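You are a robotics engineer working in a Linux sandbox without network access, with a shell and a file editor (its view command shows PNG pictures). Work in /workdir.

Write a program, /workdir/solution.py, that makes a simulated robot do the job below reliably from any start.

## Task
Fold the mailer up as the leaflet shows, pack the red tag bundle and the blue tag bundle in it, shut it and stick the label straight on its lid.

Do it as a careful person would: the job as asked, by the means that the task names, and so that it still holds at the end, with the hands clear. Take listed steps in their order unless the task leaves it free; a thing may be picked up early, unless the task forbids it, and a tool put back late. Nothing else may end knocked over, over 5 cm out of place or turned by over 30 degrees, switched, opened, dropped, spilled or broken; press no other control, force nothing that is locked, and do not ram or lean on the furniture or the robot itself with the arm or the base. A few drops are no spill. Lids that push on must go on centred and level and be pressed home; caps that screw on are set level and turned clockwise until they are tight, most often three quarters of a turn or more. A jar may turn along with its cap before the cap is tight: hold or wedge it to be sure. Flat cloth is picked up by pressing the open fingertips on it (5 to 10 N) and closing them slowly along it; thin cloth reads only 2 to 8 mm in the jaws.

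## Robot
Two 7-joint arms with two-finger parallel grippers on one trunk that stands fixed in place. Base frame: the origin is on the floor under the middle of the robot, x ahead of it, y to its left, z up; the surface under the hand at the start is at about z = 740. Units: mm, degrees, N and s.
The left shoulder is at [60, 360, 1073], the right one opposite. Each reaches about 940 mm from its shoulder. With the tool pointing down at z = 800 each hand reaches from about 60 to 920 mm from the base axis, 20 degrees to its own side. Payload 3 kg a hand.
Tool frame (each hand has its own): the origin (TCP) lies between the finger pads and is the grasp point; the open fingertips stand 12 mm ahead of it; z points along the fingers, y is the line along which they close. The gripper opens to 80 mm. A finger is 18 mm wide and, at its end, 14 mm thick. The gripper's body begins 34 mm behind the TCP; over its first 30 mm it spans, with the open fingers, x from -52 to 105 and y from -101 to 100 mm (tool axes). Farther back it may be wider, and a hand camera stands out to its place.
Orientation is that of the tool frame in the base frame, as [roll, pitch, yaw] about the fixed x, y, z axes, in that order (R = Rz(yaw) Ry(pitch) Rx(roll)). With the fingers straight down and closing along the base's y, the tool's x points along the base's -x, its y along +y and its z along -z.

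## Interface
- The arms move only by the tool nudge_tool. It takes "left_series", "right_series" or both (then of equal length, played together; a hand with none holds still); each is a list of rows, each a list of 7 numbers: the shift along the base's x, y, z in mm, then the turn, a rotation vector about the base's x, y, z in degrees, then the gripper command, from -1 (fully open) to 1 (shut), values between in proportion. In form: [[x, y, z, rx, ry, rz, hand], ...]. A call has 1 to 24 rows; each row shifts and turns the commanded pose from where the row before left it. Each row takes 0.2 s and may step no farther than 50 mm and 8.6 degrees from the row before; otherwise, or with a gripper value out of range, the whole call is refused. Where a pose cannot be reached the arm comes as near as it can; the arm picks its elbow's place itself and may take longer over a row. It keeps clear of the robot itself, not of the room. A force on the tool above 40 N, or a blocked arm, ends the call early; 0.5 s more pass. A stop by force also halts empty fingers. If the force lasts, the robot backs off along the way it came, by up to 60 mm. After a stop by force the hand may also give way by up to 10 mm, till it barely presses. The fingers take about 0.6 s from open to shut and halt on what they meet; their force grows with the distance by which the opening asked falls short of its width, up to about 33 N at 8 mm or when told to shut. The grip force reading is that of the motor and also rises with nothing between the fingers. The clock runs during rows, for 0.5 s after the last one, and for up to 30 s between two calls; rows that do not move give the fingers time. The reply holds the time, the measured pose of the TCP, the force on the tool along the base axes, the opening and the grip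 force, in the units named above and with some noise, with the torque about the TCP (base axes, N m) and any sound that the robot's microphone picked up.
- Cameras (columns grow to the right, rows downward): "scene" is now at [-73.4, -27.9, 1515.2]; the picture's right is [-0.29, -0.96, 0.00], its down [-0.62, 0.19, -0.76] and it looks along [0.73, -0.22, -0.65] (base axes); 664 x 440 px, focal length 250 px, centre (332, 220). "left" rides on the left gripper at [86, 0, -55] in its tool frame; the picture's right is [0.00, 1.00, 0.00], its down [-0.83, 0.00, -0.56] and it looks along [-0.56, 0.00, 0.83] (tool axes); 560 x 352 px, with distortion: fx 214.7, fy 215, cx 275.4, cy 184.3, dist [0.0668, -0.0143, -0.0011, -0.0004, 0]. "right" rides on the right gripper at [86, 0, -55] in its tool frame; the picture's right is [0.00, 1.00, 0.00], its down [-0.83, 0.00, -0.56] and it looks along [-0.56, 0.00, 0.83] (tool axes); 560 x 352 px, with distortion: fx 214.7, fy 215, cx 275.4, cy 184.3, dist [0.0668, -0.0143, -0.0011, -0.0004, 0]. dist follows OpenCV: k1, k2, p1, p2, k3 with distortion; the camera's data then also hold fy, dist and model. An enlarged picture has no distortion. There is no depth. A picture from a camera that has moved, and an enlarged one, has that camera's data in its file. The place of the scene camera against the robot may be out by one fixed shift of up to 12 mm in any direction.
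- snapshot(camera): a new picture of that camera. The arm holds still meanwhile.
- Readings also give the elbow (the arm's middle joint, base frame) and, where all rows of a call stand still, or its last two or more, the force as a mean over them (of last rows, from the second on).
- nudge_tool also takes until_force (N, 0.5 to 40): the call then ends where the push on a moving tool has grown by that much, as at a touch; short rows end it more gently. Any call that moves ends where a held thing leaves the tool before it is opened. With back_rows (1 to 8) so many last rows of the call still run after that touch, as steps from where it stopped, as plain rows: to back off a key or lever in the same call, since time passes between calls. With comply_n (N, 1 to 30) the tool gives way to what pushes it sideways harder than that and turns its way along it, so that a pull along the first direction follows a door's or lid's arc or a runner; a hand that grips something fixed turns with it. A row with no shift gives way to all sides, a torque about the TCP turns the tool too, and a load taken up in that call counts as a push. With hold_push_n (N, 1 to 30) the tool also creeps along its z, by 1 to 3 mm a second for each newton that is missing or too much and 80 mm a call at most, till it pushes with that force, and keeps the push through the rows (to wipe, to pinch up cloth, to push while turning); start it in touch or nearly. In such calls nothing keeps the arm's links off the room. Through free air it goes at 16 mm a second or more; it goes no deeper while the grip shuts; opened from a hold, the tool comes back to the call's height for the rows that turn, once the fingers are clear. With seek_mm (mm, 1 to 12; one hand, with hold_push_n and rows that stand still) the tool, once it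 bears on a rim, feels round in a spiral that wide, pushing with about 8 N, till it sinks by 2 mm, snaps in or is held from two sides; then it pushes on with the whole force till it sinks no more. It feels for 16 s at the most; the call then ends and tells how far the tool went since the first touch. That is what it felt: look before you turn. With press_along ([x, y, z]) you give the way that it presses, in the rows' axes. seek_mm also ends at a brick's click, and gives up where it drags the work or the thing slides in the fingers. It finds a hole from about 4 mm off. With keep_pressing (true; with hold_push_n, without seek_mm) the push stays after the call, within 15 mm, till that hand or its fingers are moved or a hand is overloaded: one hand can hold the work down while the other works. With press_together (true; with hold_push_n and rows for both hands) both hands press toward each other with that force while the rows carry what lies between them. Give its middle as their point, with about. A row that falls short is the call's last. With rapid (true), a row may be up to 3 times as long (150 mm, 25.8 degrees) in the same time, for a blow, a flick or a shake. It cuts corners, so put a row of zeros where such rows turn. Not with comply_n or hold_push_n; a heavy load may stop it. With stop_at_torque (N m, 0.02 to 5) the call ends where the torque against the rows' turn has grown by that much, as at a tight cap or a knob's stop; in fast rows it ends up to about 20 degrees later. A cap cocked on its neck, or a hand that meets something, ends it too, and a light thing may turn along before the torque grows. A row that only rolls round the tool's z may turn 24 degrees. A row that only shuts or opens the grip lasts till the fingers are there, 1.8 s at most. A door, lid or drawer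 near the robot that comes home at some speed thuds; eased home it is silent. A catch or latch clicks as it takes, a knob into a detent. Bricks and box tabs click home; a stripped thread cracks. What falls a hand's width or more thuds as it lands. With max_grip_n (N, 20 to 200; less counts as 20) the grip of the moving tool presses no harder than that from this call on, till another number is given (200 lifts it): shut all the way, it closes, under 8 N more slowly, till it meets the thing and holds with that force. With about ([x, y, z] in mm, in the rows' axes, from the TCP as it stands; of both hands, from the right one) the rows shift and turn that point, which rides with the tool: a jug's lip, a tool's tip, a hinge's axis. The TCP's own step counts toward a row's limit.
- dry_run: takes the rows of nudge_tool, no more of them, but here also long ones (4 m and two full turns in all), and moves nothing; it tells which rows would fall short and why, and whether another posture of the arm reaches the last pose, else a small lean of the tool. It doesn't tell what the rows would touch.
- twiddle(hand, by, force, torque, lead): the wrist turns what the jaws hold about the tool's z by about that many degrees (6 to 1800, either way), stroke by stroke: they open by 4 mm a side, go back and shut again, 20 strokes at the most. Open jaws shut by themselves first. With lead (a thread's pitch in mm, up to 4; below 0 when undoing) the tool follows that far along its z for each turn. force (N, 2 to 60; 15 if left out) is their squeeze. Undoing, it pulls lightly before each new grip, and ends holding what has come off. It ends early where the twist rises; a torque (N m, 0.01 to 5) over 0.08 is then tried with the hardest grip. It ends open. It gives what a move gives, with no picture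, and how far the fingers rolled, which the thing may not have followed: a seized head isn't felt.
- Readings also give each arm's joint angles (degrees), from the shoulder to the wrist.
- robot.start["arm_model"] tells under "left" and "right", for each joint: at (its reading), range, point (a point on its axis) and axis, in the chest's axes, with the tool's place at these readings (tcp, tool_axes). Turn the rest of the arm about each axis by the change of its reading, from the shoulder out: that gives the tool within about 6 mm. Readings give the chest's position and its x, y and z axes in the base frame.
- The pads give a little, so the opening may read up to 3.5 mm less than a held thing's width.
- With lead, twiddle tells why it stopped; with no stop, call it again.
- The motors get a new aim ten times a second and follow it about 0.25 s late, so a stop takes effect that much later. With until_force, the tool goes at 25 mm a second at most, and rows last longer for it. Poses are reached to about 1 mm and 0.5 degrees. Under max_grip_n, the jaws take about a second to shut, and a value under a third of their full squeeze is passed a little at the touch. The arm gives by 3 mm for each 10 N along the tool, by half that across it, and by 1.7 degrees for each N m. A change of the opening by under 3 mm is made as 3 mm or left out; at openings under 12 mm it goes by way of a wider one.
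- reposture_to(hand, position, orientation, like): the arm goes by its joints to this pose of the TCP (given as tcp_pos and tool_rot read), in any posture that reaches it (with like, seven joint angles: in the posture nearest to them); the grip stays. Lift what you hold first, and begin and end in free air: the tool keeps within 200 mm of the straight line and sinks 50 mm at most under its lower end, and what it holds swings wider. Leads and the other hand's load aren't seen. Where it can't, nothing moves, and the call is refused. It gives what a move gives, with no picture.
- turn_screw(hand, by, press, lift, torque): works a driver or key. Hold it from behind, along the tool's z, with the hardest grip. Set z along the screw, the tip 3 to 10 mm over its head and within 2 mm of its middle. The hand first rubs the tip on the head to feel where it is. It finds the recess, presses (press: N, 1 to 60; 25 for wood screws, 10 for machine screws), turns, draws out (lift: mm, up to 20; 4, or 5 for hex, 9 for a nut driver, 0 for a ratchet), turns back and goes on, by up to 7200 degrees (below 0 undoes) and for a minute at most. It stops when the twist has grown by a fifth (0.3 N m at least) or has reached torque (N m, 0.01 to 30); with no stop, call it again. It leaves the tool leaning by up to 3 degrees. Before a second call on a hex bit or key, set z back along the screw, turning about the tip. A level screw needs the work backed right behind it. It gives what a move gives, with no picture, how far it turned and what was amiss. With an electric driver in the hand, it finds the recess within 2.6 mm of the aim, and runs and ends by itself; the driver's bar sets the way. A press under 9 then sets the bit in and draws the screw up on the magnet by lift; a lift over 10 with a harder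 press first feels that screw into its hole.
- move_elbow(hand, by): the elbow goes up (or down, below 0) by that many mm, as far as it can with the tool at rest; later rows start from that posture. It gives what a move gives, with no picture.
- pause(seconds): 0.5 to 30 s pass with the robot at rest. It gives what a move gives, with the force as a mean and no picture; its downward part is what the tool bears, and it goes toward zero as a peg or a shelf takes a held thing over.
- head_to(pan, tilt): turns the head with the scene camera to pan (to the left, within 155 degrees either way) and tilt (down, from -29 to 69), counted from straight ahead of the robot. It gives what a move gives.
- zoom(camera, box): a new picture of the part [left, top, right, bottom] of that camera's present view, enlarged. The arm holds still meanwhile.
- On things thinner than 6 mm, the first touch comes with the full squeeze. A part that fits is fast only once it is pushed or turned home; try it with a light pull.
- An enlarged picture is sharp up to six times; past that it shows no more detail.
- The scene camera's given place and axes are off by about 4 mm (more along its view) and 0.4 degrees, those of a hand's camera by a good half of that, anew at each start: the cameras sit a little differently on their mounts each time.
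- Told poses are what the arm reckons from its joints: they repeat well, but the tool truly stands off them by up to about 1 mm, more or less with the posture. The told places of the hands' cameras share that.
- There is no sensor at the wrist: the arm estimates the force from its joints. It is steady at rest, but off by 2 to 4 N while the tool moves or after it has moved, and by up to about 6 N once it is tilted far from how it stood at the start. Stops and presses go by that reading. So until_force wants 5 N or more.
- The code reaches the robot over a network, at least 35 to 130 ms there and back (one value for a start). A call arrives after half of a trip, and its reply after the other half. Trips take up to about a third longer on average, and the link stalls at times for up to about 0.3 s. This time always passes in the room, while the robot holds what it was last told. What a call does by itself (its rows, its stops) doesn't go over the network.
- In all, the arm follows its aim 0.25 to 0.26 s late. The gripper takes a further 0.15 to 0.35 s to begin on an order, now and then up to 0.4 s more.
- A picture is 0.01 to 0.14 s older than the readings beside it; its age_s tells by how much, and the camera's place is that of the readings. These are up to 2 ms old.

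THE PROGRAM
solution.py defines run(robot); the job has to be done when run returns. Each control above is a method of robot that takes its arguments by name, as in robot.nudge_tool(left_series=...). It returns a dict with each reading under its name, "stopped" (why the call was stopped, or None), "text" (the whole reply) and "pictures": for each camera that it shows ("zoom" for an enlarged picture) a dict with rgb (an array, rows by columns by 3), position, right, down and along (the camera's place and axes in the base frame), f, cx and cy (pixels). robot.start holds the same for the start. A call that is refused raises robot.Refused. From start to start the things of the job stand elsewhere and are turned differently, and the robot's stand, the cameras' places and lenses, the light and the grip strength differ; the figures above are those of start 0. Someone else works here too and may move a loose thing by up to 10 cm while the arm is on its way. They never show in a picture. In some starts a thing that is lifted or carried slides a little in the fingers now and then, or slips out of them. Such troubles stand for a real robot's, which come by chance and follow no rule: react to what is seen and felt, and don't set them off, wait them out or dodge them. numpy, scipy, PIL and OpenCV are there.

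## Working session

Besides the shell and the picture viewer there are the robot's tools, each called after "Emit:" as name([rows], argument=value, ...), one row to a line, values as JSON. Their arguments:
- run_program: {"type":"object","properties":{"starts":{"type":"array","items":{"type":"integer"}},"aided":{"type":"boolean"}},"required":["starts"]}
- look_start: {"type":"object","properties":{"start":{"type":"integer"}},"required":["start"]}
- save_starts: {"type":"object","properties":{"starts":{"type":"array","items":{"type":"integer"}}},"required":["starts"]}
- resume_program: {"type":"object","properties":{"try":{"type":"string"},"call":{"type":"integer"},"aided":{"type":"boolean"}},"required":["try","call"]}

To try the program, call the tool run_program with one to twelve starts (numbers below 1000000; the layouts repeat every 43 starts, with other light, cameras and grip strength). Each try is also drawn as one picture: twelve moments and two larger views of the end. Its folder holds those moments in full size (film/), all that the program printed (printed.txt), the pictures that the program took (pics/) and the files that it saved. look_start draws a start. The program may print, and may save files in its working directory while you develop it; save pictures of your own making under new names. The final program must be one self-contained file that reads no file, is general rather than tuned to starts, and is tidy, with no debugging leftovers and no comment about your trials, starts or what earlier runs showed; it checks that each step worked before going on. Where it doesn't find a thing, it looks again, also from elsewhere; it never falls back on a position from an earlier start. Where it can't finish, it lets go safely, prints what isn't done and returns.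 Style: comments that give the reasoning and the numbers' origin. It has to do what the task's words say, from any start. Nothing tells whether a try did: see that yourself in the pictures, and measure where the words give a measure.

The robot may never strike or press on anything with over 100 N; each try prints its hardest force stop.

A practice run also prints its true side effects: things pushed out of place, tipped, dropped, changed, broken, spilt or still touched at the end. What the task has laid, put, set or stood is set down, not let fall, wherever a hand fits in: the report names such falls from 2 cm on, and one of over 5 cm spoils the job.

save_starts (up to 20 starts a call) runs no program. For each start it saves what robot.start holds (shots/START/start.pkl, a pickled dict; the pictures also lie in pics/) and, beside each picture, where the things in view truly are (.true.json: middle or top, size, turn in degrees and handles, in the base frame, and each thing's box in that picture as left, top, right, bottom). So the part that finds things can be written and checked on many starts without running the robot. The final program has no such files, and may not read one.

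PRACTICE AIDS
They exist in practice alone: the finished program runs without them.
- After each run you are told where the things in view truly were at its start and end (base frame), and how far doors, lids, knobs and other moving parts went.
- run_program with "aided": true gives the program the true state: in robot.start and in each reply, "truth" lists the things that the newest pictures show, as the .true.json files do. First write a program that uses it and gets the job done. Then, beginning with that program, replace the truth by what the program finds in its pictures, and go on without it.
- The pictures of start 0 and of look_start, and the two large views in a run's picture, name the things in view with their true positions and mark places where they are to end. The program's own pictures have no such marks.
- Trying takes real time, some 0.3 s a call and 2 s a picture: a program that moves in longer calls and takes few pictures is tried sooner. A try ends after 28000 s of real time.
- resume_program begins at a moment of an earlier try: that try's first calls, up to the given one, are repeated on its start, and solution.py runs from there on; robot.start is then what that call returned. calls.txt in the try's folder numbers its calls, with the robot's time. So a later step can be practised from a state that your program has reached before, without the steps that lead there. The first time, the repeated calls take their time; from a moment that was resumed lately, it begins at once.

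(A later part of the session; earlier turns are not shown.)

View /workdir/t.png

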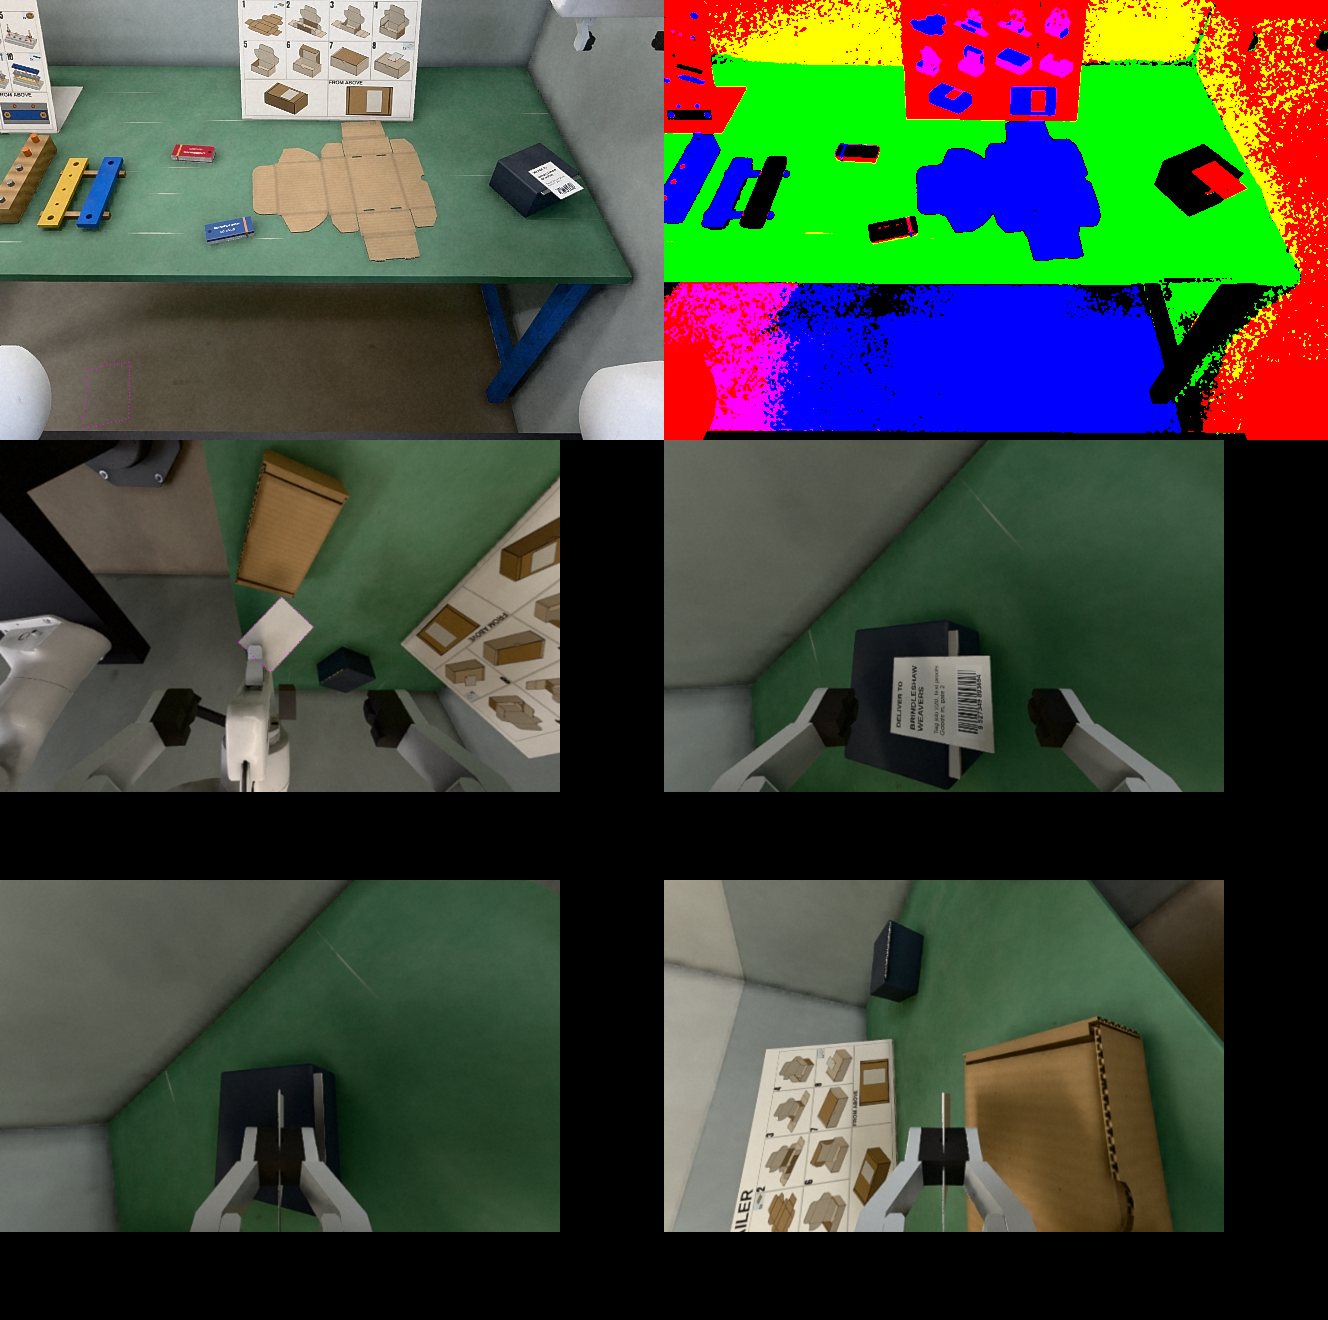

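```bash
cd /workdir; ls; wc -l src/*; ls runs | tail -20; df -h . | tail -1
```

```text
__pycache__
dev
pics
runs
shots
solution.py
src
start0
t.png
t0.png
t1.png
t2.png
tab.py
   76 src/a_geometry.py
  100 src/b_card.py
  280 src/c_vision.py
  243 src/d_robot.py
  737 src/e_job.py
  259 src/f_finish.py
 1695 total
162_start42
162_start49
163_start40
164_start40
165_start27
166_start40
167_start40
168_start40
169_start12
170_start49
171_start49
172_start49
173_start49
174_start49
175_start56
175_start63
175_start66
175_start72
175_start78
175_start80
/dev/vda        252G  2.8G   79G   4% /
```

```bash
cd /workdir; cat src/a_geometry.py src/b_card.py src/c_vision.py
```

```text
import contextlib
import math

import cv2
import numpy as np
from scipy import ndimage, optimize
from scipy.spatial.transform import Rotation

TABLE = 740.0       # height of the table top in the base frame
TOP_THICKNESS = 30.0
X, Y, Z = np.eye(3)


class Trouble(Exception):
    """A step did not work; the message says what was seen or felt."""


# ------------------------------------------------------------------ geometry

def cos(deg):
    return np.cos(np.radians(deg))


def sin(deg):
    return np.sin(np.radians(deg))


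def wrap(deg, period=360):
    return (deg + period / 2) % period - period / 2


def heading(deg):
    return np.array([cos(deg), sin(deg), 0.0])


def turn(axis, deg):
    return Rotation.from_rotvec(np.asarray(axis) * np.radians(deg) / np.linalg.norm(axis)).as_matrix()


def steps(start, end, most):
    """Even steps of at most `most`, without the start and with the end."""
    return np.linspace(start, end, max(1, math.ceil(abs(end - start) / most - 1e-6)) + 1)[1:]


class Frame:
    """A place on the table. Calling it turns its own coordinates (z above the table) into base ones."""

    def __init__(self, x, y, yaw):
        self.x, self.y, self.yaw = float(x), float(y), float(yaw)
        self.origin = np.array([x, y, TABLE])
        self.axes = np.array([heading(yaw), heading(yaw + 90), Z]).T

    def __call__(self, x, y, z=0.0):
        return self.origin + self.way(x, y, z)

    def way(self, x, y, z=0.0):
        return self.axes @ np.array([x, y, z], float)

    def to_base(self, points):
        return self.origin + points @ self.axes.T

    def to_own(self, points):
        return (points - self.origin) @ self.axes

    def toward(self, other, share):
        x, y, _ = self.origin + (other.origin - self.origin) * share
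        return Frame(x, y, self.yaw + wrap(other.yaw - self.yaw) * share)

    def gap(self, other, radius=100):
        """How far a point that far from the middle moves, at most, between the two places."""
        return np.linalg.norm(other.origin - self.origin) + radius * abs(np.radians(wrap(other.yaw - self.yaw)))

    def __str__(self):
        return f'({self.x:.1f}, {self.y:.1f}) turned {wrap(self.yaw):.1f}'


# ------------------------------------------------------------------ the mailer's shape
# Own axes: origin in the middle of the floor panel, x to the right, y toward the lid.
# All sizes are measured on top views of the flat blank.

HALF_CARD = 1.25    # half the card's thickness; creases lie this high above the table
DEPTH = 54.0        # from the middle to the front and back creases
WIDTH = 88.3        # from the middle to the side creases
WALL = 57.0         # height of the walls
LID = 104.6         # from the lid's crease to the tuck flap's
RIM = WALL + HALF_CARD


def oblong(x0, x1, y0, y1):
    return [(x0, y0), (x1, y0), (x1, y1), (x0, y1)]


def list_panels():
    """name: (parent, a point on the crease, the axis it folds up about, outline in the flat blank)."""
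    ear = [(85, 57.5), (131.5, 57.5), (135.5, 61), (135.5, 94), (111, 108), (85, 109.5)]
    wing = [(77, 114), (88, 115.5), (100, 124), (111, 138), (125.5, 158), (125.5, 192.5), (77, 210)]
    tuck = [(-72.5, 215.6), (72.5, 215.6), (72.5, 252), (58, 267), (-58, 267), (-72.5, 252)]
    panels = {'floor': (None, (0, 0), X, oblong(-WIDTH, WIDTH, -DEPTH, DEPTH)),
              'front': ('floor', (0, -DEPTH), -X, oblong(-85, 85, -111, -DEPTH)),
              'back': ('floor', (0, DEPTH), X, oblong(-85, 85, DEPTH, 111)),
              'lid': ('back', (0, 111), X, oblong(-77.5, 77.5, 111, 215.6)),
              'tuck': ('lid', (0, 215.6), X, tuck)}
    for side, s in (('right', 1), ('left', -1)):
        for name, parent, x, outline in (
                ('front ear', 'front', 85, [(x, -y) for x, y in ear]),
                ('back ear', 'back', 85, ear),
                ('wing', 'lid', 77, wing),
                ('outer', 'floor', WIDTH, oblong(WIDTH, 145.3, -55.7, 55.7)),
                ('top', side + ' outer', 145.3, oblong(145.3, 152, -52, 52)),
                ('inner', side + ' top', 152, [(152, -52), (209, -49), (209, 49), (152, 52)])):
            panels[f'{side} {name}'] = (parent, (s * x, 0), -s * Y, [(s * u, v) for u, v in outline])
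    return panels


PANELS = list_panels()


def panel_poses(folds):
    """One 4 x 4 matrix for each panel, from the flat blank to the mailer folded by these angles."""
    poses = {None: np.eye(4)}
    for name, (parent, point, axis, _) in PANELS.items():
        poses[name] = poses[parent]
        if folds.get(name):
            crease, fold = np.array([*point, HALF_CARD]), np.eye(4)
            fold[:3, :3] = turn(axis, folds[name])
            fold[:3, 3] = crease - fold[:3, :3] @ crease
            poses[name] = poses[parent] @ fold
    return np.array([poses[name] for name in PANELS])


class Shape:
    """Flat faces and points along their borders, each riding on one part (a panel) of a thing."""

    def __init__(self, outlines, heights, poses):
        self.poses, self.faces = poses, []
        border, inside = [], []
        for part, outline in enumerate(np.array(o, float) for o in outlines):
            for z in heights:
                self.faces.append((part, np.c_[outline, np.full(len(outline), z)]))
                for a, b in zip(outline, np.roll(outline, -1, 0)):
                    count = max(1, int(np.linalg.norm(b - a) / 5))
                    along = (b - a) / np.linalg.norm(b - a)
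                    border += [(part, *(a + (b - a) * (k + .5) / count), z, *along, 0) for k in range(count)]
            low, high = outline.min(0) + 5, outline.max(0) - 5
            inside += [(part, x, y, max(heights))
                       for x in np.linspace(low[0], high[0], int((high - low)[0] / 20) + 2)
                       for y in np.linspace(low[1], high[1], int((high - low)[1] / 20) + 2)
                       if cv2.pointPolygonTest(outline.astype(np.float32), (x, y), True) > 3]
        self.border, self.inside = np.array(border), np.array(inside)

    def place(self, rows, frame, folds):
        """Base coordinates of rows of (part, x, y, z)."""
        poses = self.poses(folds)[rows[:, 0].astype(int)]
        return frame.to_base(np.einsum('nij,nj->ni', poses[:, :3, :3], rows[:, 1:4]) + poses[:, :3, 3])

    def polygons(self, frame, folds):
        poses = self.poses(folds)
        return [frame.to_base(face @ poses[part, :3, :3].T + poses[part, :3, 3]) for part, face in self.faces]


MAILER = Shape([panel[3] for panel in PANELS.values()], (0, 2 * HALF_CARD), panel_poses)


def level_pose(folds):
    """Pose of a level face at the height folds['z']."""
    pose = np.eye(4)
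    pose[2, 3] = folds['z']
    return pose[None]


BUNDLE = Shape([oblong(-46, 46, -19.5, 19.5)], (0,), level_pose)    # the top tag
LABEL = Shape([oblong(-30, 30, -42.5, 42.5)], (0,), level_pose)     # its text reads upright from -y
BUNDLE_HEIGHT = 17.0
FEEDER_HEIGHT = 75.0


# ------------------------------------------------------------------ seeing

class View:
    """A picture, its camera and what its colours say."""

    def __init__(self, data, mount=np.zeros(6)):
        self.data, self.mount = data, mount
        self.height, self.width = data['rgb'].shape[:2]
        self.rgb = cv2.GaussianBlur(data['rgb'].astype(np.float32), (0, 0), .7)
        r, g, b = np.moveaxis(self.rgb + 6, 2, 0)      # the 6 quiets the grain in dark places
        # Log ratios to green do not change with the light's strength. Typical (red, blue): table (-0.33, -0.27),
        # card (0.2, -0.33), red tags (1.1, 0.1), blue tags (-0.4, 0.42), paper (0.02, -0.03).
        red, blue = np.log(r / g), np.log(b / g)
        self.value = self.rgb.max(2)
        neutral = lambda: (abs(red - .04) < .18) & (abs(blue) < .15) & (self.value > 85)
        self.paper = neutral()
        green = (red < -.12) & (blue < 0) & (self.value > 30)
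        if green.mean() > .02:      # the well-lit part of the table tells the camera's colour cast
            green &= g >= np.median(g[green])
            red, blue = red - np.median(red[green]) - .33, blue - np.median(blue[green]) - .27
        self.table = (red < -.09) & (blue < -.07) & (blue > -.57) & (self.value > 15)
        self.green = self.table & (red + blue < -.3)      # the room's walls are a paler green
        self.card = (red > .02) & (red < .7) & (blue < -.16) & (self.value > 25)
        self.red = (red > .55) & (blue > -.2)
        self.blue = (blue > .24) & (red < -.05) & (self.value > 45)
        self.paper |= neutral()     # with or without the cast, as a table without its sheen overstates that
        self.warmth = r - g
        # In a hand's picture the fingers, which mirror the table's green, reach up to row 241.
        self.clear = np.ones_like(self.table)
        self.clear[238:] = data.get('dist') is None

    def camera(self, mount=None):
        """Place and axes of the camera, set right by `mount`: a shift and a turn (degrees) in its own axes."""
        mount = self.mount if mount is None else mount
        axes = np.array([self.data[k] for k in ('right', 'down', 'along')], float)
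        return (self.data['position'] + mount[:3] @ axes,
                Rotation.from_rotvec(np.radians(mount[3:])).as_matrix() @ axes)

    def carried(self, old, new):
        """The same picture, with the camera and all that it sees carried along from one pose to another."""
        rotation = new.axes @ old.axes.T
        axes = {k: rotation @ self.data[k] for k in ('right', 'down', 'along')}
        return View({**self.data, **axes, 'position': new.place + rotation @ (self.data['position'] - old.place)}, self.mount)

    def project(self, points, mount=None):
        """Pixels of base points; those behind or far beside the camera land well outside the picture."""
        place, axes = self.camera(mount)
        x, y, z = np.moveaxis((points - place) @ axes.T, -1, 0)
        x, y = x / np.maximum(z, 1), y / np.maximum(z, 1)
        if self.data.get('dist') is not None:
            k1, k2, p1, p2, k3 = self.data['dist']
            r2 = np.minimum(x * x + y * y, 3)
            scale = 1 + r2 * (k1 + r2 * (k2 + r2 * k3))
            cx, cy = np.clip(x, -2, 2), np.clip(y, -2, 2)
            x, y = (x * scale + 2 * p1 * cx * cy + p2 * (r2 + 2 * cx * cx),
                    y * scale + 2 * p2 * cx * cy + p1 * (r2 + 2 * cy * cy))
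        f = self.data['f']
        return np.stack([self.data['cx'] + f * x, self.data['cy'] + self.data.get('fy', f) * y], -1)

    @staticmethod
    def sample(image, pixels):
        return ndimage.map_coordinates(image.astype(np.float32), [pixels[..., 1], pixels[..., 0]], order=1)

    def cover(self, polygons):
        """The pixels that these faces cover."""
        mask = np.zeros((self.height, self.width), np.uint8)
        for polygon in polygons:
            rim = np.concatenate([np.linspace(a, b, 4, endpoint=False) for a, b in zip(polygon, np.roll(polygon, -1, 0))])
            cv2.fillPoly(mask, [np.round(np.clip(self.project(rim), -2e4, 2e4) * 16).astype(np.int32)], 1, shift=4)
        return mask

    def from_above(self, image, z=0.0):
        """The image as it lies on the level z above the table, on the grid MAP."""
        return self.sample(image, self.project(MAP + Z * z))


CELL = 3.0          # mm; about one pixel of the scene camera on the table
MAP = np.stack([*np.meshgrid(np.arange(150, 1100, CELL), np.arange(-750, 700, CELL), indexing='ij')], -1)
MAP = np.dstack([MAP, np.full(MAP.shape[:2], TABLE)])


def search(view, score, shape, folds, guess, reach, swing):
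    """The place within `reach` mm and `swing` degrees of the guess where the shape covers most of `score`."""
    points = shape.place(shape.inside, Frame(0, 0, 0), folds) - Z * TABLE
    while reach > 3:
        shifts = np.linspace(-reach, reach, 2 * int(np.clip(reach / 22, 4, 20)) + 1)
        shifts = np.array([(guess.x + x, guess.y + y, TABLE) for x in shifts for y in shifts])
        turns = np.linspace(-swing, swing, 2 * int(np.clip(swing / 10, 3, 18)) + 1)
        means = np.array([view.sample(score, view.project(
            shifts[:, None] + points @ Frame(0, 0, guess.yaw + a).axes.T)).mean(1) for a in turns])
        # Near-equal places are averaged, because the points keep off the border and so leave some play.
        a, k = np.unravel_index(means.argmax(), means.shape)
        close = np.argwhere(means >= means.max() - .002)
        close = close[(abs(close[:, 0] - a) <= 2) & (np.linalg.norm(shifts[close[:, 1]] - shifts[k], axis=1) < 25)]
        guess = Frame(*shifts[close[:, 1], :2].mean(0), guess.yaw + turns[close[:, 0]].mean())
        reach, swing = 1.2 * (shifts[1, 1] - shifts[0, 1]), 1.2 * (turns[1] - turns[0])
    return guess, means.max()


def match_border(view, shape, frame, folds, colours, reach):
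    """Pair the shape's outline in the picture with steps from the thing's colour to its ground's.

    Gives the border rows that found a step within `reach` pixels, the step's pixel and the way across it.
    """
    thing, ground, contrast = colours(view)
    rows = shape.border
    pixels = view.project(shape.place(rows, frame, folds))
    along = view.project(shape.place(np.c_[rows[:, 0], rows[:, 1:4] + rows[:, 4:]], frame, folds)) - pixels
    across = along[:, ::-1] * (1, -1) / np.maximum(np.linalg.norm(along, axis=1), 1e-6)[:, None]
    cover = view.cover(shape.polygons(frame, folds))
    ahead, behind = view.sample(cover, pixels + 1.6 * across), view.sample(cover, pixels - 1.6 * across)
    across *= np.sign(behind - ahead)[:, None]
    keep = (abs(ahead - behind) > .6) & (abs(pixels - (view.width / 2, view.height / 2)) <
                                         (view.width / 2 - 6, view.height / 2 - 6)).all(1)
    rows, pixels, across = rows[keep], pixels[keep], across[keep]
    offsets = np.arange(-reach - 5, reach + 5.1, .5)
    line = pixels[:, None] + offsets[:, None] * across[:, None]
    thing, ground, contrast = (view.sample(image, line) for image in (thing, ground, contrast))
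    # At each offset: the thing 2 to 5 pixels inward, its ground as far outward, and the level midway between.
    count = len(offsets) - 20
    inward = lambda a: np.mean([a[:, k:k + count] for k in range(0, 7, 2)], 0)
    outward = lambda a: np.mean([a[:, k:k + count] for k in range(14, 21, 2)], 0)
    level = contrast[:, 10:-10] - (inward(contrast) + outward(contrast)) / 2
    good = (inward(thing) > .6) & (outward(ground) > .6)
    crossing = good[:, :-1] & (level[:, :-1] > 0) & (level[:, 1:] <= 0)
    offsets = offsets[10:-11] + .5 * level[:, :-1] / np.maximum(level[:, :-1] - level[:, 1:], 1e-6)
    nearest = np.where(crossing, abs(offsets), np.inf).argmin(1)
    offsets, found = offsets[np.arange(len(rows)), nearest], crossing.any(1)
    return rows[found], (pixels + offsets[:, None] * across)[found], across[found]


def card_on_table(view):
    return view.card, view.table, view.warmth


class Fit:
    """A shape laid on its outline in some views.

    `loose` gives, for each fold to be measured along with the place, how many degrees its guess may be off.
    With `mounts` (one camera name for each view) those cameras' mounting errors are solved for too.
    """

    def __init__(self, views, shape, frame, folds=None, loose=None, colours=card_on_table,
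                 reaches=(12, 6, 3, 2), mounts=()):
        folds, loose, names = folds or {}, loose or {}, sorted(set(mounts))
        start = np.array([frame.x, frame.y, frame.yaw, *(folds[k] for k in loose), *np.zeros(6 * len(names))])
        # A hand camera is said to be off by about 2 mm and 0.25 degrees.
        spread = np.array([30, 30, 15, *loose.values(), *[2, 2, 3, .25, .25, .25] * len(names)])

        def unpack(state):
            self.frame = Frame(*state[:3])
            self.folds = {**folds, **dict(zip(loose, state[3:]))}
            self.mounts = dict(zip(names, state[3 + len(loose):].reshape(-1, 6)))
            for view, name in zip(views, mounts):
                view.mount = self.mounts[name]

        def misses(state):
            unpack(state)
            return np.concatenate([
                ((view.project(shape.place(rows, self.frame, self.folds)) - pixels) * across).sum(1)
                for view, (rows, pixels, across) in zip(views, pairs)])

        state = start
        for reach in reaches:
            unpack(state)
            pairs = [match_border(view, shape, self.frame, self.folds, colours, reach) for view in views]
            # Neighbouring points err alike, so each counts for less than its half pixel of scatter suggests.
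            state = optimize.least_squares(
                lambda s: np.r_[misses(s) / 2, (s - start) / spread], state,
                loss='soft_l1', f_scale=reach / 8, x_scale=spread, max_nfev=12).x
        self.views, self.support = views, int((abs(misses(state)) < 1.2).sum())
        # The share of the thing's surface where the ground shows instead: near zero if the fit is right.
        # Faces that are seen within 10 degrees of edge-on tell nothing.
        inside = shape.place(shape.inside, self.frame, self.folds)
        normals = shape.place(shape.inside + (0, 0, 0, 1), self.frame, self.folds) - inside

        def bare(view):
            rays = inside - view.camera()[0]
            facing = abs((rays * normals).sum(1)) > sin(10) * np.linalg.norm(rays, axis=1)
            return (view.sample(colours(view)[1] & view.clear, view.project(inside)) * facing).mean()

        self.bare = max(map(bare, views))

    def merit(self):
        return self.support * (1 - 5 * self.bare)


def patches(mask):
    """(frame, length, width) of each patch of a mask on the grid MAP; the frame's x runs along the length."""
    mask = cv2.morphologyEx(mask.astype(np.uint8), cv2.MORPH_CLOSE, np.ones((5, 5), np.uint8))   # closes over print
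    mask = cv2.morphologyEx(mask, cv2.MORPH_OPEN, cv2.getStructuringElement(cv2.MORPH_ELLIPSE, (7, 7)))  # drops glints
    labels, count = ndimage.label(mask)
    for k in range(1, count + 1):
        (x, y), (a, b), yaw = cv2.minAreaRect(MAP[labels == k][:, :2].astype(np.float32))
        yield Frame(x, y, yaw + 90 * (b > a)), max(a, b) + CELL, min(a, b) + CELL


def see_edge(view):
    """x of the table's front edge, which runs square to the robot; None if too little of it shows."""
    green = view.from_above(view.green) > .5
    other = (view.from_above(np.ones_like(view.green)) > .5) & ~green
    # Every place votes that has 24 mm of green beyond it and as much of something else before it.
    begins = np.all([np.roll(green, -k, 0) & np.roll(other, k + 1, 0) for k in range(8)], 0)
    votes = (begins & (abs(MAP[..., 1]) < 550))[8:-8].sum(1)
    x = MAP[8:-8, 0, 0] - CELL / 2
    peak = np.convolve(votes, np.ones(5), 'same').argmax()
    near = abs(x - x[peak]) < 7
    if votes[near].sum() < 80:
        return None
    # From in front, the green begins at the foot of the top's front face.
    x, place = np.average(x[near], weights=votes[near]), view.camera()[0]
    return x + max(x - place[0], 0) * TOP_THICKNESS / (place[2] - TABLE)


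def see_leaflet(view, edge):
    """x of the nearest point of the leaflet, the one white patch much larger than the label; or infinity."""
    before_robot = (MAP[..., 0] > edge + 100) & (abs(MAP[..., 1]) < 320)
    labels, count = ndimage.label(ndimage.binary_opening((view.from_above(view.paper) > .5) & before_robot, np.ones((3, 3))))
    return min([np.inf, *(MAP[labels == k][:, 0].min() for k in range(1, count + 1)
                          if (labels == k).sum() * CELL ** 2 > 12000)])


def see_bundles(view, colour, edge):
    """Frames of the patches on the table that have a bundle's colour and size, the likeliest first."""
    found = [(abs(length - 92) + abs(width - 39), frame) for frame, length, width
             in patches(view.from_above(getattr(view, colour), BUNDLE_HEIGHT) > .5)
             if 60 < length < 112 and 25 < width < 56 and frame.x > edge - 20]
    return [fit_bundle(view, colour, frame).frame for _, frame in sorted(found, key=lambda f: f[0])]


def fit_bundle(view, colour, frame):
    mask = getattr(view, colour)
    channel = view.rgb[..., 0 if colour == 'red' else 2]
    return Fit([view], BUNDLE, frame, {'z': BUNDLE_HEIGHT}, None,
               lambda v: (mask, ~mask, channel - v.rgb[..., 1]), (12, 6, 3))


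def see_packed(view, colour, box):
    """Where from left to right that colour lies in the box; None unless it covers a third of a bundle's top."""
    grid = np.array([(x, y, BUNDLE_HEIGHT) for x in np.arange(-78, 79, CELL) for y in np.arange(-51, 52, CELL)])
    shows = view.sample(getattr(view, colour), view.project(box.to_base(grid))) > .5
    return grid[shows, 0].mean() if shows.sum() * CELL ** 2 > 1200 else None


def fit_label(view, frame, z):
    return Fit([view], LABEL, frame, {'z': z}, None,
               lambda v: (v.paper, ~v.paper, v.rgb.min(2)), (12, 8, 4, 2))


def see_label(view):
    """Frame of the label, with its free end toward -y; or None. It is the white patch on a near-black block."""
    value, table, paper = (view.from_above(image, FEEDER_HEIGHT) for image in (view.value, view.table, view.paper))
    best, most = None, .55
    for frame, length, width in patches(paper > .5):
        if not (62 < length < 112 and 45 < width < 100):       # the feeder's shiny peeling edge may widen it
            continue
        near = np.linalg.norm(MAP[..., :2] - frame.origin[:2], axis=-1) < 110
        dark = (value[near] < .4 * np.median(value[near & (paper > .5)])) & (table[near] < .5)
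        for yaw in range(-150, -29, 3):     # the feeder faces whoever works here
            guess = Frame(frame.x, frame.y, yaw)
            x, y, _ = guess.to_own(MAP[near]).T
            # The block's top shows beside the label's fixed half and beyond that end.
            top = (abs(x) < 54) & (abs(y - 42) < 45) & ((abs(x) > 33) | (y > 46))
            share = dark[top].mean() * (1 + paper[near][(abs(x) < 30) & (abs(y) < 42)].mean()) / 2
            if share > most:
                best, most = guess, share
    return best and fit_label(view, best, FEEDER_HEIGHT).frame


def see_blank(view, edge):
    """Fit of the flat blank, wherever it lies on the table; or None."""
    # The floor is as brown as the card, so what lies before the edge counts neither for nor against a place.
    rim = [(edge, y) for y in np.linspace(-900, 900, 25)] + [(1500, 900), (1500, -900)]
    top = view.cover([np.array([(x, y, TABLE) for x, y in rim])])
    score = view.card * top - view.table.astype(float)
    frame, share = search(view, score, MAILER, {}, Frame(edge + 190, -50, 0), 380, 180)
    fit = Fit([view], MAILER, frame)
    return fit if share > .4 and fit.support > 120 and fit.bare < .04 else None
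```

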